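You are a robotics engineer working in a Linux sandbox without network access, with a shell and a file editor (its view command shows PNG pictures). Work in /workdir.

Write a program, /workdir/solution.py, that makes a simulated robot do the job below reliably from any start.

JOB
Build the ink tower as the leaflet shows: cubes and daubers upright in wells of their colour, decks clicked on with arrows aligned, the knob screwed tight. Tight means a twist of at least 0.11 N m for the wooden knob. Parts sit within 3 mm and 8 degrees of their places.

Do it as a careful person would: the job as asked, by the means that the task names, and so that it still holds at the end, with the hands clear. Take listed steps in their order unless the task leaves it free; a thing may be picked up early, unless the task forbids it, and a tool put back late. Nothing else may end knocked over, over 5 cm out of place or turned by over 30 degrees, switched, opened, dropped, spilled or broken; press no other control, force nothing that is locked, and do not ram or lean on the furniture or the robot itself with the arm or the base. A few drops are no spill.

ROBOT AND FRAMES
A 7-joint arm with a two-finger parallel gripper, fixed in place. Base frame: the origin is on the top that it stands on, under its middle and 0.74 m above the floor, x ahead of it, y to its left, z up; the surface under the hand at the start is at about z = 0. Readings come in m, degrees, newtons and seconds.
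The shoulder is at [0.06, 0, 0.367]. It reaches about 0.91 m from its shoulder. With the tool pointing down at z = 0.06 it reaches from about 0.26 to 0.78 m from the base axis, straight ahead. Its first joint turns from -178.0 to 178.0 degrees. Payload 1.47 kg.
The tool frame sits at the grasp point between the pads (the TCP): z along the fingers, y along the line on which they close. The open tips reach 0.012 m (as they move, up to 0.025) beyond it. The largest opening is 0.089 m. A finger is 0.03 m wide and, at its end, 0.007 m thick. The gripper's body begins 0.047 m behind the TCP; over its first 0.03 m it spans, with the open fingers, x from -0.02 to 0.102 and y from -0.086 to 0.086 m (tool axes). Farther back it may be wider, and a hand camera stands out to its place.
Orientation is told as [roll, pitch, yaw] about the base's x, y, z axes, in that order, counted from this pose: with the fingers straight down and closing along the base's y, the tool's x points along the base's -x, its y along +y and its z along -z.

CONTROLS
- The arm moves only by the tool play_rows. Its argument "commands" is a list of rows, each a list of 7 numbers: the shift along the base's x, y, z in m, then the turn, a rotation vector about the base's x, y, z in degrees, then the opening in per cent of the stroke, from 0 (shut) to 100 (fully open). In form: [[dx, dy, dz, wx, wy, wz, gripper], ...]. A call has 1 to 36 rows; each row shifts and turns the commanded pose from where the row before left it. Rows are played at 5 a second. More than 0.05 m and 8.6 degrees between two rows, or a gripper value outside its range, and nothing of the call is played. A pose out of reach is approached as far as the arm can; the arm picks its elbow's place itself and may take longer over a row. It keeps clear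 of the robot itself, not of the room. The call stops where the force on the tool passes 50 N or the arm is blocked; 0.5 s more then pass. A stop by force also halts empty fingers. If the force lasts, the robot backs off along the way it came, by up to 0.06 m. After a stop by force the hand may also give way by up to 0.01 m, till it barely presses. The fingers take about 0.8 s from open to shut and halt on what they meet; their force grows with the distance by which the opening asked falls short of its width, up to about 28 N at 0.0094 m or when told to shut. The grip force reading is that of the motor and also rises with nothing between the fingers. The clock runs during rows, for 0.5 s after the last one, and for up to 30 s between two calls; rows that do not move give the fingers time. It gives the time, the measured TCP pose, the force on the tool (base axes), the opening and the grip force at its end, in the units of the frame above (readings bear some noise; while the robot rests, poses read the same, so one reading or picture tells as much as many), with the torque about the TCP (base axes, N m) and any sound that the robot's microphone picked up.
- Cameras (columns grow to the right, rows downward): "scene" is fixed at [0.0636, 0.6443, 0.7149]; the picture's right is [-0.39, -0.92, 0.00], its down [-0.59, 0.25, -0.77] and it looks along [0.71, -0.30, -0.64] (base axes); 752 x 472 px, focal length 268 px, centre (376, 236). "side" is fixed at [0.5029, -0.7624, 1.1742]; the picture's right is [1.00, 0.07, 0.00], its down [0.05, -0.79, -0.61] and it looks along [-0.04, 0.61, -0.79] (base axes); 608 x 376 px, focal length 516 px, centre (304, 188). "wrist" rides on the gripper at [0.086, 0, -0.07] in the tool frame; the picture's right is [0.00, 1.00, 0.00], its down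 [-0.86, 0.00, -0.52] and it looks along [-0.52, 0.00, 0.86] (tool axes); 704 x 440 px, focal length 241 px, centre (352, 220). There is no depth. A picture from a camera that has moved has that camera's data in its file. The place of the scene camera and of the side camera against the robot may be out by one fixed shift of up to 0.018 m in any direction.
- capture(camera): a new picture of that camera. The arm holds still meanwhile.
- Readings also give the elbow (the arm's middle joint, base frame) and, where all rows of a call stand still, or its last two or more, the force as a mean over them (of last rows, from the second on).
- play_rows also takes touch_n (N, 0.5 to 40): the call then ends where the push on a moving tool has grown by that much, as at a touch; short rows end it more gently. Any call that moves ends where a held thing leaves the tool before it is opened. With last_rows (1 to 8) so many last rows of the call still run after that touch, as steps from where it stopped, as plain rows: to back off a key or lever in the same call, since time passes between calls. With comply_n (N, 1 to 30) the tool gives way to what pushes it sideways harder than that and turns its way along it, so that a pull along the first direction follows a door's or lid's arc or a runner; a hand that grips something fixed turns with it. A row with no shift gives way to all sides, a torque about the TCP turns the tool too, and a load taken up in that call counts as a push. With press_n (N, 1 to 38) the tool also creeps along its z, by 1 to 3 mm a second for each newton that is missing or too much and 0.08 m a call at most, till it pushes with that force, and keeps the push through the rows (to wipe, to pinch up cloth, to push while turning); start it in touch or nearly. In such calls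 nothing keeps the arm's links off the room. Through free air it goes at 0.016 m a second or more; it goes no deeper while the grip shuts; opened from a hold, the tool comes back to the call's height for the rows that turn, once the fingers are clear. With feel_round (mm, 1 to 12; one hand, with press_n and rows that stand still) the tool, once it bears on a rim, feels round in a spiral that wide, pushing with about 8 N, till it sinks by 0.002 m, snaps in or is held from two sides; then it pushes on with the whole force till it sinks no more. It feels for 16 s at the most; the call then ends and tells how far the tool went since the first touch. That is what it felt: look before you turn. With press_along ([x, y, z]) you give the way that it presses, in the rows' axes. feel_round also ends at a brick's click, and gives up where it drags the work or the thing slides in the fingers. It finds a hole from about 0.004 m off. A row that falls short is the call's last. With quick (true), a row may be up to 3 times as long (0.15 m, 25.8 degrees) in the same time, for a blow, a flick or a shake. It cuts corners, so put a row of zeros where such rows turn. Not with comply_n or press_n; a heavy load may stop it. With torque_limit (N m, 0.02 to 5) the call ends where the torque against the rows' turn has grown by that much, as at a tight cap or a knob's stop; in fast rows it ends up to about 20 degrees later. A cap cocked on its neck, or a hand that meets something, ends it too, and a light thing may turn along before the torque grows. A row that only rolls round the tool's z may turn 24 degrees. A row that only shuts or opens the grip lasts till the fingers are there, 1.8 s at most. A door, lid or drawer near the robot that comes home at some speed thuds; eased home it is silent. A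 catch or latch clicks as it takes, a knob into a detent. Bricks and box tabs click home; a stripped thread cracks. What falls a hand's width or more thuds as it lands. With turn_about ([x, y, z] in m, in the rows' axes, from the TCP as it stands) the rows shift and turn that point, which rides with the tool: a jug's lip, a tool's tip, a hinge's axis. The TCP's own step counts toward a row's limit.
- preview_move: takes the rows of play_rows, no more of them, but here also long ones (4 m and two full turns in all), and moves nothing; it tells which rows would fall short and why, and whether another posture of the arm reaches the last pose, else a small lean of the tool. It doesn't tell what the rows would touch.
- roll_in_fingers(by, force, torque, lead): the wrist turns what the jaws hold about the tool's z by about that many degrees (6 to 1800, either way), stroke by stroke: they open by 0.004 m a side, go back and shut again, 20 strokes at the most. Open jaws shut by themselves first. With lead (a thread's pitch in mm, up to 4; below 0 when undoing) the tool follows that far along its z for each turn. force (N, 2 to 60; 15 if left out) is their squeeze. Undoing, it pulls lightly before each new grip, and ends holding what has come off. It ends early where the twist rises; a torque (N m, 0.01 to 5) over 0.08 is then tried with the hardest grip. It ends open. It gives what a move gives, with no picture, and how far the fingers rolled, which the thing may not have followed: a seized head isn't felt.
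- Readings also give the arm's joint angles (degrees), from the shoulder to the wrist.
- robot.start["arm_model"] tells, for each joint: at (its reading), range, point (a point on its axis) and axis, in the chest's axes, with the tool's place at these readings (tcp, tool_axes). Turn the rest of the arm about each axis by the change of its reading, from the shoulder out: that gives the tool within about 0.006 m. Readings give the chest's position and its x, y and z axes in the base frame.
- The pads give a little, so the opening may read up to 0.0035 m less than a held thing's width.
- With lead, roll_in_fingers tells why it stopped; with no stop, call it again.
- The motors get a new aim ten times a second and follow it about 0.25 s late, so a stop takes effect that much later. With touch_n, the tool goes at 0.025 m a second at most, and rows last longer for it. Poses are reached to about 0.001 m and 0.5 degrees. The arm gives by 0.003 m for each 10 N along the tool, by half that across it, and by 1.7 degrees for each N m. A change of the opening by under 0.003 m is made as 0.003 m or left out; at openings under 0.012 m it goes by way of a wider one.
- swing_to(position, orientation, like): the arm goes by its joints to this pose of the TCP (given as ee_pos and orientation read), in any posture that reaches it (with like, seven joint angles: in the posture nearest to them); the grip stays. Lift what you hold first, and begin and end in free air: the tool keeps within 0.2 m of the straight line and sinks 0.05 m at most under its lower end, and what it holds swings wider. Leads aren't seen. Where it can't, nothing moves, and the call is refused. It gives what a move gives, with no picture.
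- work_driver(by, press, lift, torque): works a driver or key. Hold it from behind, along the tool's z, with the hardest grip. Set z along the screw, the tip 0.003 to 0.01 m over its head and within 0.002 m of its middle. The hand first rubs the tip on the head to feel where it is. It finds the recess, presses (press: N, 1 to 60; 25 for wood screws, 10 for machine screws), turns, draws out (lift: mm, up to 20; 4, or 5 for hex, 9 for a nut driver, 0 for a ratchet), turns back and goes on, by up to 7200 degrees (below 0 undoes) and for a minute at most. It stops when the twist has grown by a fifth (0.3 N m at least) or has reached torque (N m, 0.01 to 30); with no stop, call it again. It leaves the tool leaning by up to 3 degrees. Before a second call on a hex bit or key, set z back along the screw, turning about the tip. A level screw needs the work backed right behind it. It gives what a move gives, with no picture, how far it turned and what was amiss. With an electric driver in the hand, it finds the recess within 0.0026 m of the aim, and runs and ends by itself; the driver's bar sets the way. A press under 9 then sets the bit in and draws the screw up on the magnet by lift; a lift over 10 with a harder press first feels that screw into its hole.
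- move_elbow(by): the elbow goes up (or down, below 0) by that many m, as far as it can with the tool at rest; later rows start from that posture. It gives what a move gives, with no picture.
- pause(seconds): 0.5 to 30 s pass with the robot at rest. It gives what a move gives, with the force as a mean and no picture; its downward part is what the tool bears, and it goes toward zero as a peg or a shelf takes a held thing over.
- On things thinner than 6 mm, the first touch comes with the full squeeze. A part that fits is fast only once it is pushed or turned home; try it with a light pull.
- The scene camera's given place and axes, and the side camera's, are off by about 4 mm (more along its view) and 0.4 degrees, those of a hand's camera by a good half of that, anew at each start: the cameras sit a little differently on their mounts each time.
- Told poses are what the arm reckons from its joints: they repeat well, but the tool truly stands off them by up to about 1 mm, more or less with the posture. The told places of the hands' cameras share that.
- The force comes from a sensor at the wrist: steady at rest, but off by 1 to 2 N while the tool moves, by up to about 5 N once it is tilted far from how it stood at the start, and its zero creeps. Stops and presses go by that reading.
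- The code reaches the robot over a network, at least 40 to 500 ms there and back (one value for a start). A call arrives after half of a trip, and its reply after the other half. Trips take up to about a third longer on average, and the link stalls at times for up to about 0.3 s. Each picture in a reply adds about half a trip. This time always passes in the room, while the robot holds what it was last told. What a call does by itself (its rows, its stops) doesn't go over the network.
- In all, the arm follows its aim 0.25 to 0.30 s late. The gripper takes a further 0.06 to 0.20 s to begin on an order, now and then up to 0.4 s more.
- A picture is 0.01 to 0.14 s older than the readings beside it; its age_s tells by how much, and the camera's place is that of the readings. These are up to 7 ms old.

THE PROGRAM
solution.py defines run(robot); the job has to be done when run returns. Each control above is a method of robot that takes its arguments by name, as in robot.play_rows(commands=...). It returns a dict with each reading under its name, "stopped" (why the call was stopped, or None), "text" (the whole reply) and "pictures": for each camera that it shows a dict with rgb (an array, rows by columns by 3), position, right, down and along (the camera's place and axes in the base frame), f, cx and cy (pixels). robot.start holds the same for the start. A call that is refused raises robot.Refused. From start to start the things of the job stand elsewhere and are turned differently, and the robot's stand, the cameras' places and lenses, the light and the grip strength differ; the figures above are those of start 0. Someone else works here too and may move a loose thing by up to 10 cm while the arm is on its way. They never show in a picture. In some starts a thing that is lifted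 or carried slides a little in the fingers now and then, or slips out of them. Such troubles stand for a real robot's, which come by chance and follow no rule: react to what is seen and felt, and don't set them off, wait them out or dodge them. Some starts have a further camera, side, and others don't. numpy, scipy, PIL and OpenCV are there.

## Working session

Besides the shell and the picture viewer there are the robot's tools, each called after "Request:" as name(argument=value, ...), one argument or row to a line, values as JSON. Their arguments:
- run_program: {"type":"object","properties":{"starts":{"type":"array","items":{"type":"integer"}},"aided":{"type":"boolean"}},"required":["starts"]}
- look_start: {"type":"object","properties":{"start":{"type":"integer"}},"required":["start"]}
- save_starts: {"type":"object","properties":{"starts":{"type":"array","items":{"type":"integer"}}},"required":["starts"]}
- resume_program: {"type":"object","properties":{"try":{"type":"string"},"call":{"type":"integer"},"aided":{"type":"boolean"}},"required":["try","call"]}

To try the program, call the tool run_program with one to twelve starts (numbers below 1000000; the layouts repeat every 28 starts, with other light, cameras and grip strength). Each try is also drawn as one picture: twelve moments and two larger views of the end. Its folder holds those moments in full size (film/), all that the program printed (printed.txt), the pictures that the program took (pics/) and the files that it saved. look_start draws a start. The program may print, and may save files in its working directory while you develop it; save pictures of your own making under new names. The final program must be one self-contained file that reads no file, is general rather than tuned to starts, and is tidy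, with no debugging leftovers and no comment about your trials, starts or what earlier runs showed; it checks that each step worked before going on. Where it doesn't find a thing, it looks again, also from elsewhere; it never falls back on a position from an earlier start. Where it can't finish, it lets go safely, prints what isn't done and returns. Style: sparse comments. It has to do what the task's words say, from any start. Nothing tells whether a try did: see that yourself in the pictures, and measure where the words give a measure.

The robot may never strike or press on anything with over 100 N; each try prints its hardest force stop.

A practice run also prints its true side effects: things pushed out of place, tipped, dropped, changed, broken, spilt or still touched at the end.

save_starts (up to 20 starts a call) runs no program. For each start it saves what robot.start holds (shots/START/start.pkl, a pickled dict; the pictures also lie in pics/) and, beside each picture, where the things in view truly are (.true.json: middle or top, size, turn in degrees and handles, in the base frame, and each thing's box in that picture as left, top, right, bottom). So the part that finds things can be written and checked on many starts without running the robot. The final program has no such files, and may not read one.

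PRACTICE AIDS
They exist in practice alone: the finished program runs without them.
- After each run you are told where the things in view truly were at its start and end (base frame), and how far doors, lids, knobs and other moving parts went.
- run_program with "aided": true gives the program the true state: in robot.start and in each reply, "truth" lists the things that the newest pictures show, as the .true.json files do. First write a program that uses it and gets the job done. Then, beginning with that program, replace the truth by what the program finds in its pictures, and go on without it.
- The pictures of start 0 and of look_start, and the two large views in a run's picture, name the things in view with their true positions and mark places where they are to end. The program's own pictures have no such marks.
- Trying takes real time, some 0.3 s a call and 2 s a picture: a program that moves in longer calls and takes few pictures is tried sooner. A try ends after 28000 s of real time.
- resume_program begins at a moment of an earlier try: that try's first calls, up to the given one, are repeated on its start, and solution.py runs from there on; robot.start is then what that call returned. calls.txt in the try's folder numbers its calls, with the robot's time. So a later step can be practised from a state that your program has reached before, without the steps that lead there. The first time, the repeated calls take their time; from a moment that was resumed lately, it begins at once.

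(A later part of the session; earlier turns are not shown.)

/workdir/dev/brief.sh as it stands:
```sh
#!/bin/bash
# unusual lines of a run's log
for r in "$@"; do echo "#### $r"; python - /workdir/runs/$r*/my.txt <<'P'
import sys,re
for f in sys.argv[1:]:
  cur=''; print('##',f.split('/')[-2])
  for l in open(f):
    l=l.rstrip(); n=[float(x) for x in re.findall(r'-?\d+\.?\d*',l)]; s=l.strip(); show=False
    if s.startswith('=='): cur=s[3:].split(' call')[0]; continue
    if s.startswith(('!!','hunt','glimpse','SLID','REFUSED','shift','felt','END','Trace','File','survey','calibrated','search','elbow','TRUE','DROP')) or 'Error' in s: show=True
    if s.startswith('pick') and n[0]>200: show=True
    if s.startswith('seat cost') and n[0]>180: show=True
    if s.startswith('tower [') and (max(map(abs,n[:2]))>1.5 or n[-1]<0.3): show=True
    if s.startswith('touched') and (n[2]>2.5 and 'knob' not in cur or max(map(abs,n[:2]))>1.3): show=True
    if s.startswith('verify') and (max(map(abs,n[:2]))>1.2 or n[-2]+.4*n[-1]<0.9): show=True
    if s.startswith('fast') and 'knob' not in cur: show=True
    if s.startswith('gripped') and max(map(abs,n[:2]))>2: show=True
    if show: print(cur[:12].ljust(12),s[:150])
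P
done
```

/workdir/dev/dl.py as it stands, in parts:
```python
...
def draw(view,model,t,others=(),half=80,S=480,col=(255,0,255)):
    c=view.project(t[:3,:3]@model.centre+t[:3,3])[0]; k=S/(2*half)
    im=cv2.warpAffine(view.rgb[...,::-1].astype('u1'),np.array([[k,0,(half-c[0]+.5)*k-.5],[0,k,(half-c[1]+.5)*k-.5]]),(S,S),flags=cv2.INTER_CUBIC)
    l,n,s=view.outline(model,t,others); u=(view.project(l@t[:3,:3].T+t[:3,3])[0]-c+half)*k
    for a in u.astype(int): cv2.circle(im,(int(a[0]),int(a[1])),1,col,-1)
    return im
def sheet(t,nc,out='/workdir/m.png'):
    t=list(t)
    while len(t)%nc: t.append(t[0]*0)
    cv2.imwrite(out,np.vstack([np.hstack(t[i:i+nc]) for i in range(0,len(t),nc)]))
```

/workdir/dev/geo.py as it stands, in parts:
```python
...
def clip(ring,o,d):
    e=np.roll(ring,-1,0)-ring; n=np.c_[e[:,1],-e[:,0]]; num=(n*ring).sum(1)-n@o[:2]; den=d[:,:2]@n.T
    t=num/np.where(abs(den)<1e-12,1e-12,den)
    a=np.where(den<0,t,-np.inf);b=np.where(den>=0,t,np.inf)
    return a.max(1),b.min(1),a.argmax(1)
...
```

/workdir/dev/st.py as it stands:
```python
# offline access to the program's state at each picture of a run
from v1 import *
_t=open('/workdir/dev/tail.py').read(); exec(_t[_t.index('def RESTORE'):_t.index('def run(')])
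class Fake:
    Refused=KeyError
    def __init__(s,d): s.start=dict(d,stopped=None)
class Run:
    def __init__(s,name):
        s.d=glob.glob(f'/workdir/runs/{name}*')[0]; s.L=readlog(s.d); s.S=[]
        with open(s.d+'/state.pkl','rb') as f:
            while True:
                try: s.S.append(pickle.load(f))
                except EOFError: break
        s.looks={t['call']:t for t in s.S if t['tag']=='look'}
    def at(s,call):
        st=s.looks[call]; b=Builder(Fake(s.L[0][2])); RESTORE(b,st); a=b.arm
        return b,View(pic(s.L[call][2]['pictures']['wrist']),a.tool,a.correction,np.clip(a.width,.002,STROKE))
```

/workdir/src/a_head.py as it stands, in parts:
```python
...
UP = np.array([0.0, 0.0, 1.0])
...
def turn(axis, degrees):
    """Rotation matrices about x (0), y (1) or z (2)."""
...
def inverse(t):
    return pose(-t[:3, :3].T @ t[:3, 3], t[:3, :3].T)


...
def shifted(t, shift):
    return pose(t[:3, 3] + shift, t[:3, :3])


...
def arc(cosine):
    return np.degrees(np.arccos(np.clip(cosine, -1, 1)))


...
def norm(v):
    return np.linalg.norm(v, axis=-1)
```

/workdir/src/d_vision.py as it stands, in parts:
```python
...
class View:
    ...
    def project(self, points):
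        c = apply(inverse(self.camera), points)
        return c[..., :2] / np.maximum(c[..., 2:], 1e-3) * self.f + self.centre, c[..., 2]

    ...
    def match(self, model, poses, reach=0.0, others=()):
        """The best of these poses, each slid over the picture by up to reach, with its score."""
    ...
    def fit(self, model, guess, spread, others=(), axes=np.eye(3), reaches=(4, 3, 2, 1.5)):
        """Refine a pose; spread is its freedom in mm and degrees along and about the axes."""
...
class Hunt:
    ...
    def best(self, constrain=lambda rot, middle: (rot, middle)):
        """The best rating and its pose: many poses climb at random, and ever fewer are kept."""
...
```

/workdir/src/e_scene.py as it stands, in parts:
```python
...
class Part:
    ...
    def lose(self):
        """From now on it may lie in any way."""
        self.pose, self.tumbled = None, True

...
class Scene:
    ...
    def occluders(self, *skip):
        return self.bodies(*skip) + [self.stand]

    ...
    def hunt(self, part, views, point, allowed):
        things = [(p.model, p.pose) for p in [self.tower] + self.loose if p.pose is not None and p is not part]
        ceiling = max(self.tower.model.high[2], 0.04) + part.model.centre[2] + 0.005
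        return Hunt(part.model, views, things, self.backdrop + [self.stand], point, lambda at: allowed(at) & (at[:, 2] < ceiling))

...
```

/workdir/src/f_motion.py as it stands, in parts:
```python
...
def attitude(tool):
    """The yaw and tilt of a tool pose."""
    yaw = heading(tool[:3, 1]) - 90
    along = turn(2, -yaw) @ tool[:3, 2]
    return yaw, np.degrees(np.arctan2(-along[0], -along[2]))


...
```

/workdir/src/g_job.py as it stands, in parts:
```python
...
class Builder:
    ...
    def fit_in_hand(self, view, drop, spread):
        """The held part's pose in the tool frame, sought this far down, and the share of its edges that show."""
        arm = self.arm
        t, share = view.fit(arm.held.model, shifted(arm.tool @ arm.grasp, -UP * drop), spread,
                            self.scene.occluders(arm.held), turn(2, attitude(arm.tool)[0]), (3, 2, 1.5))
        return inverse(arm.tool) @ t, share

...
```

```bash
cd /workdir; dev/brief.sh 021_start70 | grep -v 'search\|touched' | cut -c1-170 | head -70
```

```text
#### 021_start70
## 021_start70
             survey [ 0.51 -0.26] 0.0 ['cube deck']
             calibrated [ 1.65  2.51 -0.47] [ 257.32 -267.09] [0.7  0.77 0.91 0.91]
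teal cube    DROP teal cube [0.   0.   0.07] call 209
teal cube    !! TROUBLE dropped call 212
teal cube    glimpse teal cube [ 291.17 -294.69   59.5 ] 0.0057 0.97
teal cube    hunt teal cube 4 flat 0.0042 180 free 0.0296 1 True [ 288.08 -294.49   66.88] like 0.96
teal cube    TRUE ([0.288, -0.294, 0.067], 0, 93.0) call 225
teal cube    hunt teal cube 4 flat 0.0553 0 free 0.0580 2 False [ 159.93 -439.95   10.47] like 0.95
teal cube    TRUE ([0.16, -0.44, 0.011], 0, 60.0) call 252
dauber deck  DROP dauber deck [0.   0.   0.04] call 303
dauber deck  !! TROUBLE dropped call 306
dauber deck  glimpse dauber deck [ 248.04 -280.54  135.68] 0.0841 0.48
dauber deck  glimpse dauber deck [ 254.29 -272.7    73.08] 0.0768 0.50
dauber deck  glimpse dauber deck [ 264.48 -252.56  132.44] 0.0662 0.58
dauber deck  tower [ 3.17  1.73 -0.01] z 0.87 yaw -0.20 share 0.23
dauber deck  hunt dauber deck 4 flat 0.0001 0 free 0.1505 177 True [ 256.81 -268.52   67.61] like 0.51
dauber deck  TRUE ([0.258, -0.267, 0.126], 0, -87.0) call 321
dauber deck  glimpse dauber deck [ 241.19 -284.32   86.16] 0.0619 0.33
dauber deck  glimpse dauber deck [415.35 355.4  135.2 ] 0.0760 0.95
dauber deck  hunt dauber deck 4 flat -0.1666 0 free 0.0536 86 False [440.49 431.24  33.  ] like 0.10
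dauber deck  TRUE ([0.258, -0.267, 0.126], 0, -87.0) call 333
dauber deck  glimpse dauber deck [384.19 362.94 130.93] 0.0978 0.96
dauber deck  hunt dauber deck 4 flat -0.1644 0 free 0.0502 87 False [412.39 437.66  33.  ] like 0.01
dauber deck  TRUE ([0.258, -0.267, 0.126], 0, -87.0) call 343
dauber deck  glimpse dauber deck [378.1  312.2  135.26] 0.0652 0.93
dauber deck  hunt dauber deck 4 flat -0.2163 0 free 0.0000 54 False [377.84 392.19  33.  ] like 0.00
dauber deck  TRUE ([0.258, -0.267, 0.126], 0, -87.0) call 353
dauber deck  glimpse dauber deck [ -50.54 -594.51   98.44] 0.0157 0.63
dauber deck  hunt dauber deck 4 flat -0.1596 0 free 0.0000 36 False [-127.44 -616.28   33.  ] like 0.06
dauber deck  TRUE ([0.258, -0.267, 0.126], 0, -87.0) call 364
dauber deck  glimpse dauber deck [ -99.45 -302.45   93.31] 0.0160 0.85
dauber deck  hunt dauber deck 4 flat -0.2054 0 free 0.0000 36 False [-139.11 -371.65   33.  ] like 0.03
dauber deck  TRUE ([0.258, -0.267, 0.126], 0, -87.0) call 374
dauber deck  !! TROUBLE the dauber deck is nowhere to be seen call 394
dauber deck  glimpse dauber deck [ 256.57 -271.98   61.87] 0.0629 0.46
dauber deck  glimpse dauber deck [ 260.12 -270.6    69.43] 0.0708 0.54
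dauber deck  glimpse dauber deck [ 257.26 -269.39   68.28] 0.0809 0.48
dauber deck  glimpse dauber deck [ 255.17 -273.87   82.06] 0.0771 0.49
dauber deck  glimpse dauber deck [361.75 309.76 136.84] 0.0680 0.95
dauber deck  hunt dauber deck 4 flat -0.2161 0 free 0.0000 54 False [359.77 389.71  33.  ] like -0.00
dauber deck  TRUE ([0.258, -0.267, 0.126], 0, -87.0) call 412
dauber deck  glimpse dauber deck [ 54.06 168.8  121.85] 0.0003 0.70
dauber deck  hunt dauber deck 4 flat 0.0000 0 free 0.0000 29 False [ 48.86 115.39  33.  ] like 0.00
dauber deck  TRUE ([0.258, -0.267, 0.126], 0, -87.0) call 422
dauber deck  glimpse dauber deck [394.49 351.25 136.06] 0.0783 0.93
dauber deck  hunt dauber deck 4 flat -0.1742 0 free 0.0410 86 False [419.54 427.14  33.  ] like 0.09
dauber deck  TRUE ([0.258, -0.267, 0.126], 0, -87.0) call 432
dauber deck  glimpse dauber deck [  -19.71 -1092.08    78.1 ] 0.0006 0.00
dauber deck  glimpse dauber deck [ 277.83 -287.39   80.91] 0.0078 0.22
dauber deck  glimpse dauber deck [-191.46 -556.89   59.13] 0.0035 0.65
dauber deck  hunt dauber deck 2 flat -0.0682 0 free 0.0000 55 False [-230.2  -597.85   33.  ] like 0.10
dauber deck  TRUE ([0.258, -0.267, 0.126], 0, -87.0) call 444
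dauber deck  glimpse dauber deck [ 118.74 -543.41  109.34] 0.0181 0.71
dauber deck  hunt dauber deck 4 flat -0.1856 0 free 0.0000 60 False [  59.3  -596.94   33.  ] like 0.03
dauber deck  TRUE ([0.258, -0.267, 0.126], 0, -87.0) call 454
dauber deck  glimpse dauber deck [ 163.7  -208.37   32.52] 0.0017 0.70
dauber deck  hunt dauber deck 4 flat -0.0295 0 free 0.0587 108 True [ 230.35 -247.94   75.89] like 0.16
dauber deck  TRUE ([0.221, -0.149, 0.037], 3, -80.0) call 464
dauber deck  !! TROUBLE the dauber deck is nowhere to be seen call 478
dauber deck  glimpse dauber deck [ 219.63 -151.46   44.35] 0.0627 0.89
dauber deck  hunt dauber deck 4 flat 0.2745 0 free 0.2638 0 False [ 216.68 -148.11   33.  ] like 0.90
dauber deck  TRUE ([0.217, -0.148, 0.033], 0, -80.0) call 488
dauber deck  !! TROUBLE the arm fell short of its aim call 503
dauber deck  !! TROUBLE the arm fell short of its aim call 508
dauber deck  !! TROUBLE the arm fell short of its aim call 511
dauber deck  !! TROUBLE the arm fell short of its aim call 514
dauber deck  !! TROUBLE the arm fell short of its aim call 517
dauber deck  !! TROUBLE the arm fell short of its aim call 520
```

```bash
cd /workdir; dev/brief.sh 021_start68 | grep -v 'search\|touched' | cut -c1-170 | head -40; grep -v 'play\|confirm\|found' runs/021_start68/my.txt | sed -n '/== yellow/,$p' | head -60 | cut -c1-170
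```

```text
#### 021_start68
## 021_start68
             survey [0.39 0.41] 92.0 []
             calibrated [-0.05  1.53 -2.98] [361.62 109.12] [0.9  0.92 0.77 0.72]
pink cube    SLID
pink cube    DROP pink cube [-0.02  0.    0.08] call 32
pink cube    !! TROUBLE dropped call 35
pink cube    glimpse pink cube [248.92  23.96  14.31] 0.0005 0.81
pink cube    hunt pink cube 4 flat 0.0335 180 free 0.0332 177 False [248.53  21.56  10.48] like 0.90
pink cube    TRUE ([0.249, 0.021, 0.011], 180, 92.0) call 49
pink cube    pick pink cube cost 535 [-88. -33.] [ 0.  0. 90.] aside
pink cube    hunt pink cube 4 flat 0.0353 90 free 0.0353 87 False [-16.82 359.85  16.  ] like 0.88
pink cube    TRUE ([-0.017, 0.36, 0.016], 90, 0.0) call 79
pink cube    REFUSED [ 96.  -0.   1. 155.   0.  25. 126.] [114.  14.   0. 139. -34.  44. -37.]
pink cube    REFUSED [105.  10.   4. 143. -26.  39.   5.] [114.  14.   0. 139. -34.  44. -37.]
pink cube    REFUSED [108.  13.   4. 140. -33.  43. -26.] [114.  14.   0. 139. -34.  44. -37.]
pink cube    REFUSED [108.  14.   6. 139. -35.  44. -33.] [114.  14.   0. 139. -34.  44. -37.]
pink cube    REFUSED [108.  14.   6. 139. -35.  44. -35.] [114.  14.   0. 139. -34.  44. -37.]
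pink cube    REFUSED [108.  14.   6. 139. -36.  44. -35.] [114.  14.   0. 139. -34.  44. -37.]
pink cube    hunt pink cube 4 flat 0.0634 0 free 0.0638 1 False [-18.62 359.99  10.47] like 0.90
pink cube    TRUE ([-0.019, 0.36, 0.011], 0, 0.0) call 121
yellow cube  DROP yellow cube [0.   0.   0.04] call 253
yellow cube  !! TROUBLE dropped call 256
yellow cube  glimpse yellow cube [338.32  76.42  67.68] 0.0070 0.89
yellow cube  hunt yellow cube 4 flat 0.0032 180 free 0.0210 25 True [338.82  73.36  50.22] like 0.69
yellow cube  TRUE ([0.339, 0.075, 0.067], 0, -169.0) call 267
yellow cube  hunt yellow cube 4 flat 0.0048 180 free 0.0289 4 True [338.52  75.93  66.94] like 0.86
yellow cube  TRUE ([0.339, 0.075, 0.067], 0, -169.0) call 277
yellow cube  !! TROUBLE there is no way to take the yellow cube call 277
yellow cube  hunt yellow cube 4 flat -0.0333 0 free 0.0000 20 False [ 72.7  438.16  10.47] like 0.45
yellow cube  TRUE ([0.07, 0.443, 0.011], 0, -150.0) call 304
yellow cube  glimpse yellow cube [ 70.31 441.21  17.54] 0.0021 0.74
yellow cube  !! TROUBLE there is no clear way call 311
yellow cube  glimpse yellow cube [ 68.1  441.84  18.71] 0.0021 0.75
yellow cube  !! TROUBLE there is no clear way call 319
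yellow cube  glimpse yellow cube [ 68.55 440.87  19.79] 0.0021 0.76
yellow cube  !! TROUBLE there is no clear way call 327
yellow cube  glimpse yellow cube [ 69.02 440.39  20.06] 0.0021 0.74
yellow cube  !! TROUBLE there is no clear way call 335
yellow cube  glimpse yellow cube [ 69.28 440.8   19.49] 0.0020 0.76
== yellow cube call 239 time 415.8
   pick yellow cube cost 6 [-50.  -0.] [ 0.  0. 90.] 
      swing [273.09 220.94 123.05] [-50.  -0.] [ 46.  -3.  -0. 162.  -0.  21. -84.] dq 3 418.1  
   seen [0.07 0.52 0.  ]
   gripped [-0.47  0.11  0.  ] share 0.82
   seat cost 79
      swing [272.52 221.04 173.75] [-50.  -0.] [ 46. -15.   0. 161.   0.  33. -84.] dq 2 430.2  
      swing [338.64  75.33 179.97] [-79.   0.] [ 15. -20.   0. 164.   0.  36. -86.] dq 1 431.6  
   in hand [ 0.03  0.02 -0.01] share 0.94 0.032
   tower [ 0.23 -0.42 -0.88] z 0.04 yaw 0.04 share 0.72
   DROP yellow cube [0.   0.   0.04] call 253
!! TROUBLE dropped call 256
      swing [349.74  77.79 220.  ] [-33.   0.] [  15.  -24.   -0.  159.   -0.   45. -132.] dq 1 441.4  
   search yellow cube ['yellow cube']
      glimpse yellow cube [338.32  76.42  67.68] 0.0070 0.89
      swing [309.53  99.96 137.6 ] [-33.   0.] [  22.  -14.    0.  169.    0.   24. -126.] dq 2 446.8  
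      swing [358.71 110.83 137.6 ] [-121.    0.] [ 20.  -5.   0. 160.   0.  25. -39.] dq 4 450.4  
      swing [373.43  57.24 137.6 ] [-209.    0.] [ 10.  -5.  -0. 160.  -0.  25.  39.] dq 5 453.6  
      swing [325.58  41.48 137.6 ] [63.  0.] [  9. -14.  -0. 169.  -0.  24. 126.] dq 2 456.9  
   tower [-0.43  0.44  0.08] z 0.12 yaw -0.08 share 0.76
      hunt yellow cube 4 flat 0.0032 180 free 0.0210 25 True [338.82  73.36  50.22] like 0.69
      TRUE ([0.339, 0.075, 0.067], 0, -169.0) call 267
      swing [320.5   37.81 120.14] [63.  0.] [  8. -10.  -0. 171.  -0.  19. 126.] dq 2 472.3  
      swing [373.72  53.82 120.14] [-209.    0.] [ 10.  -1.  -0. 160.  -0.  21.  39.] dq 5 475.7  
      swing [359.58 107.56 180.14] [-121.   -0.] [ 20. -13.   0. 159.   0.  35. -39.] dq 1 479.0  
      swing [359.58 107.56 120.14] [-121.   -0.] [ 19.  -1.   0. 160.   0.  21. -39.] dq 2 480.2  
      swing [311.68  97.75 220.14] [-33.   0.] [  21.  -32.    0.  165.    0.   47. -126.] dq 0 483.8  
      swing [305.37  95.3  120.14] [-33.   0.] [  21.  -10.    0.  171.    0.   19. -126.] dq 0 485.2  
   tower [ 0.16 -0.47 -0.11] z 0.01 yaw 0.02 share 0.74
      hunt yellow cube 4 flat 0.0048 180 free 0.0289 4 True [338.52  75.93  66.94] like 0.86
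      TRUE ([0.339, 0.075, 0.067], 0, -169.0) call 277
!! TROUBLE there is no way to take the yellow cube call 277
   pick yellow cube cost 126 [-109.   -0.] [ 0.  0. 90.] aside
      swing [305.43  94.74 170.04] [-33.  -0.] [  21.  -24.   -0.  169.   -0.   34. -125.] dq 0 502.1  
      swing [338.52  75.93 178.5 ] [-109.   -0.] [ 15. -19.   0. 164.   0.  35. -55.] dq 1 504.4  
   seen [0. 0. 0.]
   set down [0.06 0.36 0.03] [-90.  -3.] lean 0
      swing [ 60.   360.66 122.09] [-90.  -3.] [ 90.   6.   0. 149.  -0.  27.   0.] dq 4 519.6  
   rested [ 0.3  -0.76  1.51]
      swing [ 90.04 332.42  80.4 ] [-222.   -0.] [ 85.  11.   0. 156.  -0.  13. 127.] dq 1 533.0  
      swing [ 88.15 387.96 140.4 ] [-134.    0.] [ 86.   6.  -0. 146.   0.  28.  40.] dq 5 536.0  
      swing [ 88.27 388.47 190.92] [-134.    0.] [ 85.  -2.   0. 144.  -0.  38.  40.] dq 5 537.4  
      swing [ 32.58 388.02  80.4 ] [-46.  -0.] [ 94.  17.   0. 145.  -0.  17. -40.] dq 3 539.8  
      swing [ 33.6  387.82 130.72] [-46.   0.] [ 94.   8.   0. 146.  -0.  26. -40.] dq 4 541.1  
      swing [ 30.59 332.48  80.4 ] [42. -0.] [  95.   11.   -0.  156.    0.   13. -127.] dq 1 543.7  
      hunt yellow cube 4 flat -0.0333 0 free 0.0000 20 False [ 72.7  438.16  10.47] like 0.45
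      TRUE ([0.07, 0.443, 0.011], 0, -150.0) call 304
      swing [ 60.34 359.22 220.  ] [42.  0.] [  90.  -11.   -0.  149.   -0.   43. -132.] dq 1 552.6  
   search yellow cube ['yellow cube']
      glimpse yellow cube [ 70.31 441.21  17.54] 0.0021 0.74
      swing [ 39.97 415.15  87.46] [41.  0.] [  93.   19.   -0.  140.    0.   21. -128.] dq 1 555.7  
      swing [ 40.69 415.26 138.06] [41. -0.] [  93.   10.   -0.  140.   -0.   29. -128.] dq 0 557.1  
      swing [ 43.21 470.63  87.46] [-47.   0.] [ 92.  26.  -0. 128.   0.  26. -41.] dq 2 559.7  
!! TROUBLE there is no clear way call 311
      swing [ 60.34 359.22 220.  ] [42.  0.] [  90.  -11.   -0.  149.   -0.   43. -132.] dq 1 566.5  
   search yellow cube ['yellow cube']
      glimpse yellow cube [ 68.1  441.84  18.71] 0.0021 0.75
      swing [ 37.89 415.62  88.63] [41.  0.] [  93.   19.    0.  140.   -0.   21. -128.] dq 0 569.7  
      swing [ 37.23 415.58 138.38] [41.  0.] [  93.   10.    0.  140.   -0.   29. -128.] dq 1 571.1  
      swing [ 40.85 471.12  88.63] [-47.  -0.] [ 92.  26.  -0. 128.   0.  26. -41.] dq 2 573.6  
```

```bash
cd /workdir; grep -n 'call 488' runs/021_start70/my.txt | head -2; sed -n '/call 488/,/call 514/p' runs/021_start70/my.txt | cut -c1-220; grep -n 'swing.*stop\|swing.*force\|swing.*thud\|play.*thud' runs/021_start70/my.txt | cut -c1-200 | head
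```

```text
591:      TRUE ([0.217, -0.148, 0.033], 0, -80.0) call 488
      TRUE ([0.217, -0.148, 0.033], 0, -80.0) call 488
   pick dauber deck cost 83 [-170.    0.] [34.87  6.4  60.  ] 
      play [ 297.6 -164.8  179.4] [-0.35  0.29  0.18] 0.0569 [0.7, 1.0, 0.8]   
      swing [ 251.55 -141.71  113.  ] [-170.    0.] [-37. -13.   0. 175.   0.  17. -47.] dq 0 992.1  
   seen [-0.18  0.04  0.  ]
      play [ 243.9 -142.6  101.2] [-0.37  0.3   0.2 ] 0.032 [0.7, 1.0, 0.9]   
      play [ 216.5 -148.1   53.1] [-0.   -0.04  0.1 ] 0.032 [0.7, 0.8, 0.5] {'touch_n': 7}  
      play [ 216.5 -147.9   53.1] [-0.    0.16  0.1 ] 0.018 [0.7, 0.3, 0.8]   
   gripped [-0.13 -0.19 -0.  ] share 0.53
      play [ 251.  -140.4  113.5] [-0.22  1.21  0.5 ] 0.018 [0.5, 0.8, 0.0]   
   seat cost 8
      swing [ 251.19 -140.67  163.72] [-170.    0.] [-34. -29.  -3. 175.  -2.  35. -45.] dq 0 1002.1  
      swing [ 197.89 -270.19  236.28] [-177.    0.] [-63. -26.  -0. 157.  -0.  48. -66.] dq 1 1003.5  
   in hand [ 0.13 -0.13 13.57] share 0.21 0.018
   tower [0.39 0.73 0.23] z 1.41 yaw -0.49 share 0.32
   tower match 0.9345808029174805 [-0.  0.  0.]
      play [ 258.1 -267.2  219.4] [0.27 0.14 0.12] 0.018 [0.6, 0.8, 0.0]   
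      play [ 258.5 -267.1  167.7] [0.67 0.24 4.42] 0.018 [-1.4, 4.9, 12.3]   snap
      play [ 258.4 -267.3  167.6] [0.57 0.04 4.32] 0.018 [-3.6, 9.8, 24.5]   
!! TROUBLE the arm fell short of its aim call 503
      play [ 254.6 -264.4  167.8] [0. 0. 0.] 0.018 [-6.4, 7.3, 6.4] {'touch_n': 8} stopped in row 4: the force on the tool changed by as much as was aske 
   set down [ 0.1  -0.38  0.05] [-210.   -0.] lean 0
      swing [ 254.45 -264.78  217.79] [-177.   -0.] [-56. -17.   3. 154.   1.  43. -57.] dq 0 1015.0  
      swing [ 100.09 -380.27  143.1 ] [-210.    0.] [-84.   5.   0. 147.  -0.  28. -54.] dq 3 1016.3  
      confirm tower base score 0.00 share 0.00 [  3.32 -12.74]
      play [ 112.4 -389.8  164.6] [0. 0. 0.] 0.018 [-0.3, 3.3, -9.5]  stopped in row 2: the force on the tool passed its limit at 50 N (the  
!! TROUBLE the arm fell short of its aim call 508
   set down [ 0.1  -0.38  0.05] [-210.   -0.] lean 0
      swing [ 100.09 -380.27  143.1 ] [-210.    0.] [-84.   5.   0. 147.  -0.  28. -54.] dq 2 1019.2  
      confirm tower base score 0.00 share 0.00 [ -1.98 -13.1 ]
      play [ 111.8 -390.8  162.8] [0. 0. 0.] 0.018 [0.7, 5.8, -1.7]  stopped in row 2: the force on the tool passed its limit at 50 N (the  
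!! TROUBLE the arm fell short of its aim call 511
   set down [ 0.1  -0.4   0.05] [-210.   -0.] lean 0
      swing [ 100.09 -400.27  143.1 ] [-210.    0.] [-84.   8.   0. 143.  -0.  29. -54.] dq 5 1022.0  
      play [ 105.9 -403.2  161.9] [0. 0. 0.] 0.018 [1.1, -0.3, -13.9]  stopped in row 2: the force on the tool passed its limit at 50 N (the  
!! TROUBLE the arm fell short of its aim call 514
```

View /workdir/runs/021_start70/film.png

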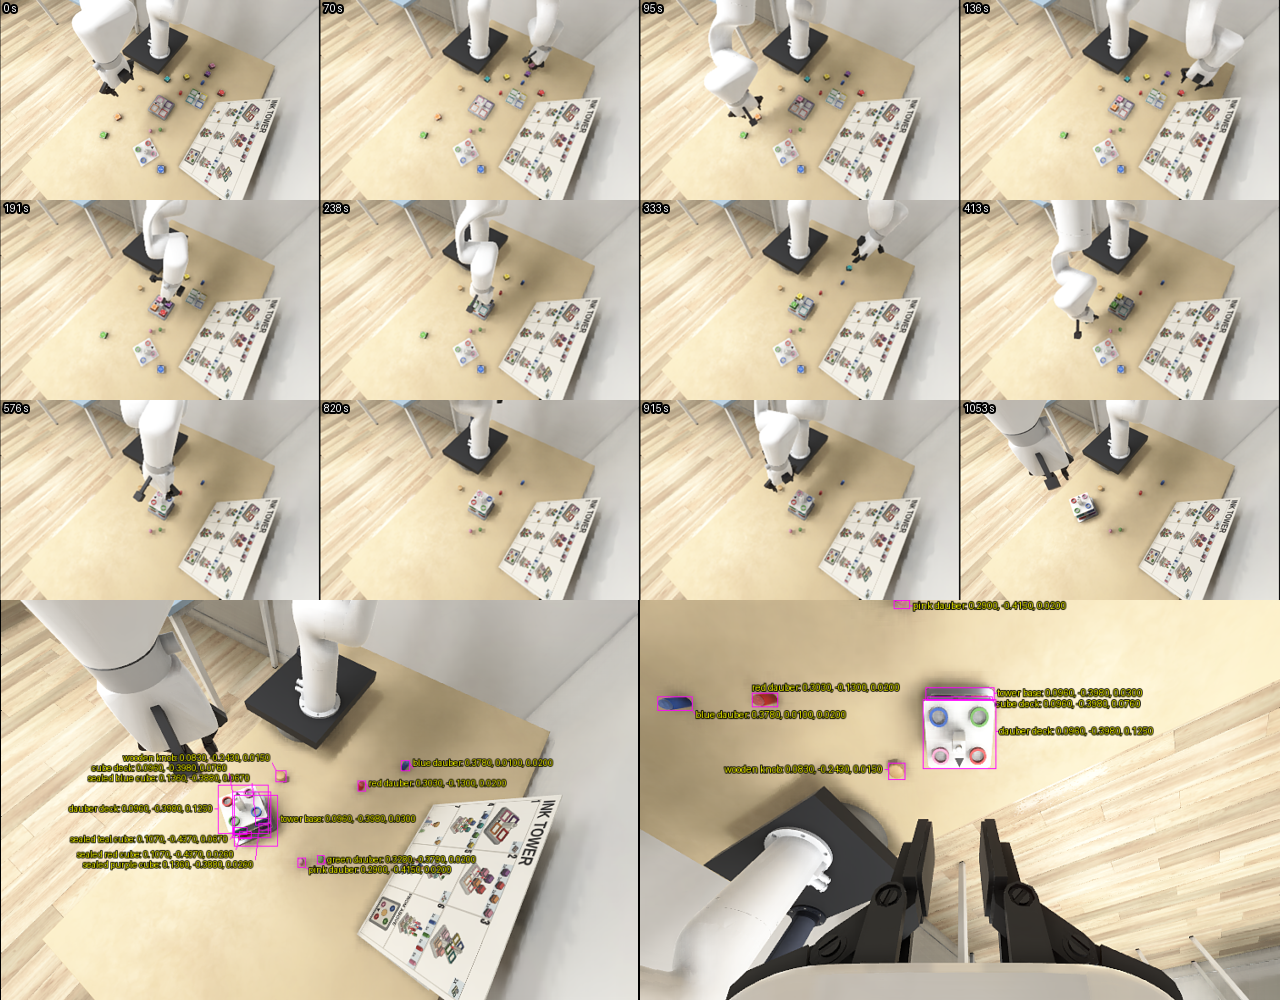

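```bash
cd /workdir; for s in 65 69 63 64; do dev/brief.sh 021_start$s | grep -v 'search\|touched\|REFUSED\|TROUBLE dropped\|survey\|calibrated\|tower' | cut -c14-150 | awk '/TRUE/{printf " %s", $0; next} {printf "\n%s", $0}' | sed 's/glimpse [a-z]* [a-z]* /gl /; s/hunt [a-z]* [a-z]* /hunt /' | head -42; done
```

```text
t65
5
DROP pink cube [0.02 0.01 0.09] call 30
gl [ 172.69 -435.95   20.83] 0.0031 0.75
hunt 4 flat -0.0087 90 free 0.0000 21 False [ 174.87 -439.3    16.  ] like 0.80 TRUE ([0.175, -0.439, 0.016], 90, -65.0) call 47
gl [-180.83 -138.73   62.72] 0.0000 0.00
gl [ 114.45 -448.23  -26.55] 0.0000 0.18
gl [ 356.03 -317.84   49.65] 0.0000 0.00
gl [260.96  95.67  29.63] 0.0000 0.00
gl [388.05 868.54  52.5 ] 0.0000 0.00
gl [ 56.12 376.87  38.14] 0.0000 0.00
gl [ 495.78 -936.73   46.32] 0.0007 0.92
hunt 2 flat -inf 90 free -inf 63 False [ 359.15 -549.12   16.  ] like 0.07 TRUE ([0.175, -0.439, 0.016], 90, -65.0) call 70
gl [ 203.02 -438.69   34.33] 0.0010 0.81
hunt 4 flat 0.0114 90 free 0.0112 87 False [ 174.57 -439.46   16.  ] like 0.83 TRUE ([0.175, -0.439, 0.016], 90, -65.0) call 80
pick pink cube cost 338 [-70. -33.] [ 0.  0. 90.] aside
hunt 4 flat 0.0552 0 free 0.0560 1 False [ 319.75 -440.21   10.47] like 0.87 TRUE ([0.32, -0.44, 0.011], 0, 60.0) call 110
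DROP red cube [0.   0.   0.07] call 178
gl [ 187.7  -313.99   36.32] 0.0053 0.93
hunt 4 flat 0.0121 0 free 0.0284 12 True [ 191.27 -315.28   28.74] like 0.95 TRUE ([0.191, -0.315, 0.029], 12, -175.0) call 192
hunt 4 flat 0.0439 0 free 0.0451 2 False [ 320.18 -440.46   10.47] like 0.96 TRUE ([0.32, -0.44, 0.011], 0, 180.0) call 219
DROP red dauber [0.   0.   0.03] call 446
gl [ 168.35 -382.82  104.98] 0.0135 0.96
hunt 4 flat 0.0000 90 free 0.0488 110 True [ 166.92 -381.7   109.94] like 0.96 TRUE ([0.167, -0.381, 0.11], 109, 118.0) call 462
hunt 4 flat 0.0000 90 free 0.0469 112 True [ 166.38 -381.84  109.7 ] like 0.96 TRUE ([0.167, -0.381, 0.11], 109, 118.0) call 488
!! TROUBLE there is no way to take the red dauber call 488
hunt 4 flat 0.0000 180 free 0.0456 112 True [ 166.73 -381.59  109.84] like 0.96 TRUE ([0.167, -0.381, 0.11], 109, 118.0) call 497
!! TROUBLE there is no way to take the red dauber call 497
hunt 4 flat 0.0000 90 free 0.0441 111 True [ 166.66 -381.87  110.11] like 0.96 TRUE ([0.167, -0.381, 0.11], 109, 118.0) call 506
!! TROUBLE there is no way to take the red dauber call 506
hunt 4 flat 0.0000 90 free 0.0464 111 True [ 166.42 -381.96  109.55] like 0.96 TRUE ([0.167, -0.381, 0.11], 109, 118.0) call 515
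!! TROUBLE there is no way to take the red dauber call 515
hunt 4 flat 0.0000 180 free 0.0470 112 True [ 167.03 -381.48  109.83] like 0.96 TRUE ([0.167, -0.381, 0.11], 109, 118.0) call 524
!! TROUBLE there is no way to take the red dauber call 524
hunt 4 flat 0.0000 180 free 0.0476 112 True [ 165.98 -381.93  109.16] like 0.96 TRUE ([0.167, -0.381, 0.11], 109, 118.0) call 533
!! TROUBLE there is no way to take the red dauber call 533
hunt 4 flat 0.0001 90 free 0.0462 111 True [ 166.3  -381.99  109.31] like 0.96 TRUE ([0.167, -0.381, 0.11], 109, 118.0) call 542
!! TROUBLE there is no way to take the red dauber call 542
hunt 4 flat 0.0000 180 free 0.0459 109 True [ 166.92 -381.7   109.51] like 0.96 TRUE ([0.167, -0.381, 0.11], 109, 118.0) call 552
!! TROUBLE there is no way to take the red dauber call 552
hunt 4 flat 0.0000 90 free 0.0473 110 True [ 166.39 -381.81  109.67] like 0.96 TRUE ([0.167, -0.381, 0.11], 109, 118.0) call 562

t69
9
pick purple cube cost 307 [-94. -25.] [ 4.29 58.67 60.  ] aside
pick purple cube cost 308 [-94. -33.] [ 4.29 58.63 60.  ] aside
!! TROUBLE the fingers did not get a proper hold of the purple cube call 112
gl [121.13 359.46  15.94] 0.0056 0.95
hunt 4 flat 0.0613 0 free 0.0612 1 False [120.77 359.79  10.47] like 0.97 TRUE ([0.121, 0.36, 0.011], 0, -31.0) call 128
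DROP cube deck [0.   0.   0.05] call 161
gl [391.52 257.51  38.58] 0.0474 0.60
hunt 4 flat 0.0031 0 free 0.1949 172 True [388.69 257.35  32.32] like 0.52 TRUE ([0.393, 0.256, 0.077], 0, 79.0) call 175
gl [415.49 239.24  74.41] 0.0251 0.58
hunt 4 flat 0.0022 0 free 0.1564 177 True [392.84 254.4   30.19] like 0.55 TRUE ([0.393, 0.256, 0.077], 0, 79.0) call 185
gl [380.35 285.71  55.24] 0.0250 0.65
hunt 4 flat 0.0018 0 free 0.1878 175 True [391.74 257.37  33.35] like 0.55 TRUE ([0.393, 0.256, 0.077], 0, 79.0) call 195
gl [362.09 250.91  74.44] 0.0335 0.61
hunt 4 flat 0.0006 0 free 0.1493 172 True [392.64 257.11  34.17] like 0.56 TRUE ([0.393, 0.256, 0.077], 0, 79.0) call 205
gl [279.28 863.96  79.75] 0.0232 0.95
hunt 2 flat -inf 0 free -inf 97 False [317.37 538.58  24.5 ] like 0.10 TRUE ([0.393, 0.256, 0.077], 0, 79.0) call 215
gl [395.64 317.28  84.04] 0.0080 0.43
gl [345.46 291.92  86.95] 0.0146 0.00
gl [ 529.17 -387.56   83.63] 0.0185 0.91
hunt 4 flat -0.1469 0 free 0.0000 36 False [ 579.04 -450.06   24.5 ] like 0.32 TRUE ([0.393, 0.256, 0.077], 0, 79.0) call 230
!! TROUBLE the cube deck is nowhere to be seen call 254
gl [382.71 260.48  37.52] 0.0469 0.64
hunt 4 flat 0.0029 0 free 0.1903 176 True [392.14 257.25  36.12] like 0.51 TRUE ([0.393, 0.256, 0.077], 0, 79.0) call 264
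gl [410.5  273.65  47.8 ] 0.0263 0.65
hunt 4 flat 0.0034 0 free 0.1934 167 True [390.28 256.23  33.65] like 0.53 TRUE ([0.393, 0.256, 0.077], 0, 79.0) call 274
gl [404.69 239.32  63.16] 0.0313 0.57
hunt 4 flat 0.0027 0 free 0.1704 174 True [391.76 256.96  31.95] like 0.55 TRUE ([0.393, 0.256, 0.077], 0, 79.0) call 284
gl [376.14 229.26  65.04] 0.0334 0.64
hunt 4 flat 0.0013 0 free 0.1660 168 True [391.18 256.81  32.46] like 0.55 TRUE ([0.393, 0.256, 0.077], 0, 79.0) call 294
gl [391.32 300.48  80.73] 0.0142 0.50
gl [407.48 308.5   84.16] 0.0162 0.48
gl [273.01 927.08  63.97] 0.0179 0.86
hunt 2 flat -inf 0 free -inf 97 False [316.47 538.29  24.5 ] like 0.11 TRUE ([0.393, 0.256, 0.077], 0, 79.0) call 308
gl [ 538.3  -379.67   66.39] 0.0189 0.86
hunt 4 flat -0.1697 0 free 0.0000 36 False [ 589.63 -441.     24.5 ] like 0.31 TRUE ([0.393, 0.256, 0.077], 0, 79.0) call 319
!! TROUBLE the cube deck is nowhere to be seen call 343
gl [386.08 260.17  35.15] 0.0480 0.63
hunt 4 flat 0.0035 0 free 0.2059 169 True [389.85 256.54  34.7 ] like 0.51 TRUE ([0.393, 0.256, 0.077], 0, 79.0) call 353
gl [412.53 276.16  60.05] 0.0289 0.65

t63
3
DROP cube deck [0.   0.   0.04] call 115
gl [ 310.58 -208.39   46.22] 0.0427 0.61
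hunt 4 flat 0.0032 0 free 0.1852 178 True [ 313.58 -208.6    32.06] like 0.54 TRUE ([0.314, -0.208, 0.077], 0, 102.0) call 129
gl [ 282.01 -218.87   53.34] 0.0251 0.62
hunt 4 flat 0.0012 0 free 0.1817 171 True [ 312.39 -209.04   34.53] like 0.56 TRUE ([0.314, -0.208, 0.077], 0, 102.0) call 139
gl [ 331.14 -230.73   65.77] 0.0327 0.69
hunt 4 flat 0.0021 0 free 0.1681 177 True [ 311.35 -209.31   27.84] like 0.58 TRUE ([0.314, -0.208, 0.077], 0, 102.0) call 149
gl [ 287.09 -188.95   45.23] 0.0235 0.68
hunt 4 flat 0.0023 0 free 0.2438 3 True [ 314.58 -208.85   74.36] like 0.90 TRUE ([0.314, -0.208, 0.077], 0, 102.0) call 159
hunt 4 flat 0.2609 0 free 0.2583 1 False [499.51 119.85  24.5 ] like 0.92 TRUE ([0.499, 0.12, 0.025], 0, 150.0) call 184
SLID
DROP green cube [ 0.01 -0.01  0.08] call 237
gl [ 342.15 -157.75   68.48] 0.0050 0.94
hunt 4 flat 0.0026 90 free 0.0324 2 True [ 337.57 -158.38   73.26] like 0.95 TRUE ([0.338, -0.158, 0.073], 0, -84.0) call 251
hunt 4 flat 0.0623 0 free 0.0626 0 False [399.6  120.79  10.47] like 0.95 TRUE ([0.4, 0.121, 0.011], 0, -30.0) call 278
!! TROUBLE the blue cube slipped out of the fingers call 339
gl [ 279.86 -418.47   17.24] 0.0069 0.97
hunt 4 flat 0.0666 0 free 0.0663 1 False [ 278.88 -419.95   10.47] like 0.97 TRUE ([0.279, -0.42, 0.011], 0, 169.0) call 353
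DROP pink dauber [0.02 0.02 0.08] call 414
gl [ 362.62 -309.52   26.2 ] 0.0053 0.94
hunt 4 flat 0.0421 90 free 0.0421 90 False [ 370.62 -315.49    8.82] like 0.93 TRUE ([0.37, -0.315, 0.009], 90, 85.0) call 431
hunt 4 flat 0.0450 0 free 0.0450 1 False [ 375.43 -362.21   20.  ] like 0.90 TRUE ([0.376, -0.362, 0.02], 0, 82.0) call 461
DROP red dauber [-0.01  0.01  0.08] call 493
gl [383.59  95.49  15.95] 0.0025 0.98
hunt 4 flat 0.0605 90 free 0.0603 89 False [387.5  103.91   8.82] like 0.97 TRUE ([0.387, 0.104, 0.009], 90, 168.0) call 510
hunt 4 flat 0.0437 0 free 0.0437 1 False [379.69  99.78  20.  ] like 0.95 TRUE ([0.38, 0.1, 0.02], 0, -109.0) call 541
DROP knob [-0.01  0.    0.08] call 617
glimpse knob [ 343.22 -325.17   27.74] 0.0007 0.80
hunt knob 4 flat 0.0324 90 free 0.0327 92 False [ 335.43 -343.97   15.09] like 0.78 TRUE ([0.335, -0.344, 0.015], 94, -174.0) call 632
hunt knob 4 flat 0.0490 0 free 0.0490 5 False [ 339.02 -380.83   14.48] like 0.82 TRUE ([0.339, -0.381, 0.015], 0, -96.0) call 660
END real 2206 cpu 335 calls 708
t64
4
SLID
DROP yellow cube [-0.    0.01  0.08] call 132
gl [522.52 -76.71  25.65] 0.0015 0.77
hunt 4 flat 0.0280 0 free 0.0286 3 False [532.44 -65.26  10.47] like 0.87 TRUE ([0.533, -0.066, 0.011], 0, 26.0) call 146
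DROP green cube [0.   0.   0.05] call 192
gl [ 335.45 -208.73   51.87] 0.0060 0.94
hunt 4 flat 0.0024 180 free 0.0389 12 True [ 331.39 -210.54   70.01] like 0.95 TRUE ([0.331, -0.21, 0.07], 12, -152.0) call 207
hunt 4 flat 0.0561 0 free 0.0589 2 False [ 442.64 -118.02   10.47] like 0.95 TRUE ([0.443, -0.118, 0.011], 0, -150.0) call 234
DROP teal cube [0.   0.   0.07] call 267
gl [ 278.39 -244.97   46.02] 0.0058 0.98
hunt 4 flat 0.0071 180 free 0.0289 1 True [ 281.31 -236.93   67.  ] like 0.95 TRUE ([0.281, -0.237, 0.067], 0, -151.0) call 283
pick teal cube cost 245 [ 44. -15.] [-2.41 -2.29 60.  ] aside
hunt 4 flat 0.0601 0 free 0.0617 3 False [418.13 -97.97  10.47] like 0.97 TRUE ([0.418, -0.098, 0.011], 0, -35.0) call 311
DROP blue cube [ 0.02 -0.02  0.08] call 360
gl [ 218.85 -464.81   39.32] 0.0000 0.16
gl [ 350.62 -433.52   13.37] 0.0043 0.96
hunt 4 flat 0.0691 0 free 0.0700 1 False [ 349.57 -434.5    10.47] like 0.97 TRUE ([0.35, -0.435, 0.011], 0, 31.0) call 379
DROP dauber deck [-0.01 -0.01  0.09] call 411
gl [ 378.58 -320.76   33.11] 0.0319 0.57
hunt 4 flat 0.2243 0 free 0.2079 2 False [ 401.28 -341.27   33.  ] like 0.87 TRUE ([0.401, -0.341, 0.033], 0, 106.0) call 425
DROP pink dauber [0.   0.   0.05] call 460
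gl [ 365.43 -325.23   35.11] 0.0061 0.92
hunt 4 flat 0.0378 90 free 0.0380 91 False [ 375.19 -330.56    8.71] like 0.95 TRUE ([0.375, -0.331, 0.009], 90, -16.0) call 476
hunt 4 flat 0.0485 0 free 0.0487 1 False [ 499.91 -340.95   20.  ] like 0.94 TRUE ([0.5, -0.341, 0.02], 0, -107.0) call 505
DROP knob [0.   0.   0.07] call 600
glimpse knob [ 320.35 -248.96  171.94] 0.0173 0.95
hunt knob 4 flat 0.0002 90 free 0.0629 4 True [ 320.76 -248.43  171.4 ] like 0.89 TRUE ([0.321, -0.249, 0.171], 0, -164.0) call 614
!! TROUBLE the knob sticks where it lies call 624
END real 1866 cpu 263 calls 651
```

```bash
cd /workdir/dev; export OMP_NUM_THREADS=1 OPENBLAS_NUM_THREADS=1; cat > u4.py <<'EOF'
from st import *
import v1
v1.LOG=lambda *a: print(*a)
R=Run('021_start65'); ims=[]
for end,name,pt in ((47,'pink cube',(.175,-.439,.016)),(462,'red dauber',(.167,-.381,.11))):
    cs=[c for c in sorted(R.looks) if c<=end][-4:]; b=R.at(cs[-1])[0]; sc=b.scene; views=[R.at(c)[1] for c in cs]
    p=[q for q in sc.loose if q.name==name][0]; p.lose(); h=sc.hunt(p,views,np.array(pt),lambda x:norm((x-pt)[:,:2])<.08)
    s,t=h.best(p.laid) if end==47 else h.best(); print(s)
    ims+=[draw(v,p.model,t,sc.occluders(p),half=90,S=320) for v in views]
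    if end==47:
        for e,v in zip(h.evidence,views):
            c=v.project(np.array(pt))[0]; k=320/180; M=np.array([[k,0,(90-c[0])*k],[0,k,(90-c[1])*k]])
            g=np.clip(np.stack([e.gain[0],e.gain[1],e.gain[-1]],-1)*127+127,0,255).astype('u1'); ims.append(cv2.warpAffine(g,M,(320,320)))
sheet(ims,4)
EOF
python u4.py
```

```text
0.003875712864100933
0.04845597594976425
```

View /workdir/m.png

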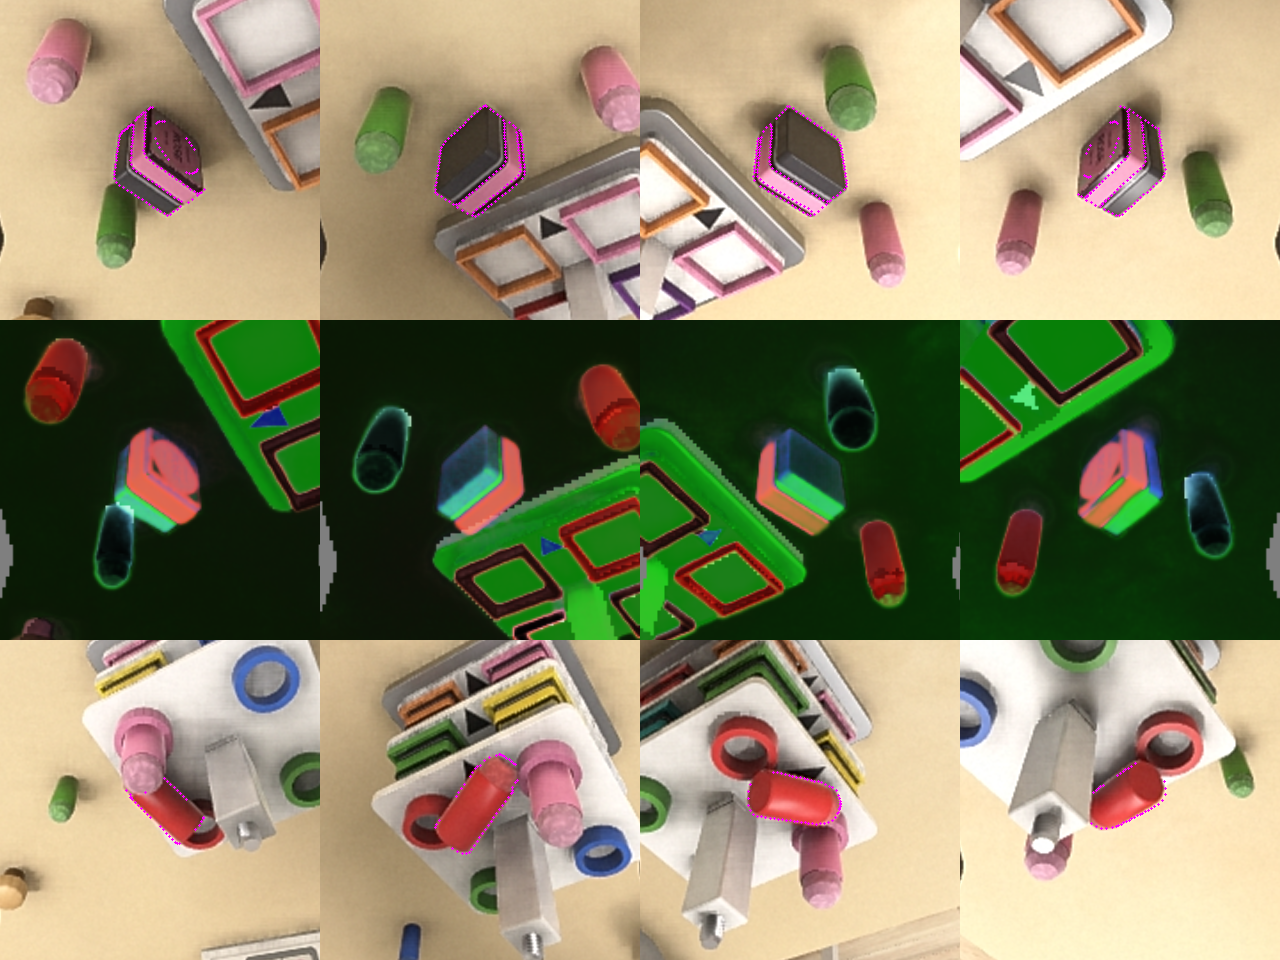

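```bash
cd /workdir; grep -h -B1 SLID runs/0{18,20,21}*/my.txt | grep 'in hand' | cut -c1-80; grep -h -A3 '   shift' runs/020_start60/my.txt | cut -c1-140; cd dev; export OMP_NUM_THREADS=1 OPENBLAS_NUM_THREADS=1; cat > u5.py <<'EOF'
from st import *
R=Run('021_start70'); c=[c for c in sorted(R.looks) if c<=503][-1]; b,v=R.at(c); arm=b.arm; ims=[]
for d in np.arange(0,.031,.003):
    g,s=b.fit_in_hand(v,d,(0.2,0.2,1.5,0,0,0)); t=arm.tool@g
    print('%.0f'%(d*1000),(g-arm.grasp)[:3,3]*1000,'%.2f'%s, v.match(arm.held.model,[t],0,b.scene.occluders(arm.held))[0])
EOF
python u5.py
```

```text
   in hand [-0.04 -0.    3.9 ] share 0.93 0.0319
   in hand [0.04 0.01 7.96] share 0.39 0.018
   in hand [ 0.04 -0.03  1.92] share 0.99 0.032
   in hand [-0.04 -0.03  3.9 ] share 0.92 0.032
   in hand [ 0.03 -0.    2.61] share 0.87 0.0319
   in hand [ 0.03 -0.04  3.63] share 0.90 0.032
   shift [ -2.84 -53.14   0.  ]
      play [ 153.3 -216.4   56.9] [ 0.47  0.4  -0.6 ] 0.018 [0.3, -0.2, -11.9]   
      play [ 150.5 -269.4   57.1] [ 0.51  0.53 -0.4 ] 0.018 [0.1, 0.1, -12.0]   
      play [ 150.4 -269.1   47.3] [ 0.41  0.83 -0.2 ] 0.018 [0.1, 0.1, -11.5]   
0 [0.02 0.03 0.3 ] 0.02 0.5802105069160461
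3 [-0.01  0.01  2.4 ] 0.02 0.5986846685409546
6 [ 0.18 -0.17 11.37] 0.10 0.7462445497512817
9 [ 0.13 -0.13 13.57] 0.21 0.7706711888313293
12 [ 0.13 -0.07 14.48] 0.24 0.7812075614929199
15 [ 0.08  0.07 15.53] 0.23 0.7911006808280945
18 [ 0.07  0.17 16.18] 0.22 0.7965798377990723
21 [ 0.08  0.24 17.66] 0.18 0.8074201941490173
24 [ 0.06 -0.18 24.58] 0.17 0.8021628856658936
27 [-0.08  0.06 28.86] 0.21 0.7543550729751587
30 [-0.09  0.02 29.37] 0.18 0.7466973066329956
```

```bash
cd /workdir/dev; export OMP_NUM_THREADS=1 OPENBLAS_NUM_THREADS=1; cat > u5.py <<'EOF'
from st import *
R=Run('021_start70'); cs=[c for c in sorted(R.looks) if c<=503]; ims=[]
b,v=R.at(cs[-2]); arm=b.arm; ims.append(draw(v,arm.held.model,arm.tool@arm.grasp,[],half=150))
b,v=R.at(cs[-1]); arm=b.arm
for d in (0,.021):
    t=shifted(arm.tool@arm.grasp,-UP*d); ims.append(draw(v,arm.held.model,t,[],half=150))
t,s=v.fit(arm.held.model,t,(3,1,3,1,8,1),b.scene.occluders(arm.held),turn(2,attitude(arm.tool)[0]),(6,5,4,3,2,1.5)); print(s,(inverse(arm.tool)@t-arm.grasp)[:3,3]*1000,arc(t[2,2]))
print([t for t in R.L[cs[-1]][2]['truth'] if 'deck' in t['name']], arm.tool[:3,3])
sheet(ims,3)
EOF
python u5.py
```

```text
0.6424581005586593 [-2.27  2.28 22.39] 3.7387234225416712
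[{'name': 'cube deck', 'centre': [0.258, -0.267, 0.076], 'size': [0.1, 0.1, 0.049], 'yaw': -87.0, 'tilt': 0, 'foot_top_z': [0.051, 0.1]}, {'name': 'dauber deck', 'centre': [0.197, -0.271, 0.194], 'size': [0.1, 0.1, 0.066], 'yaw': -87.0, 'tilt': 4, 'foot_top_z': [0.156, 0.232]}] [ 0.2  -0.27  0.24]
```

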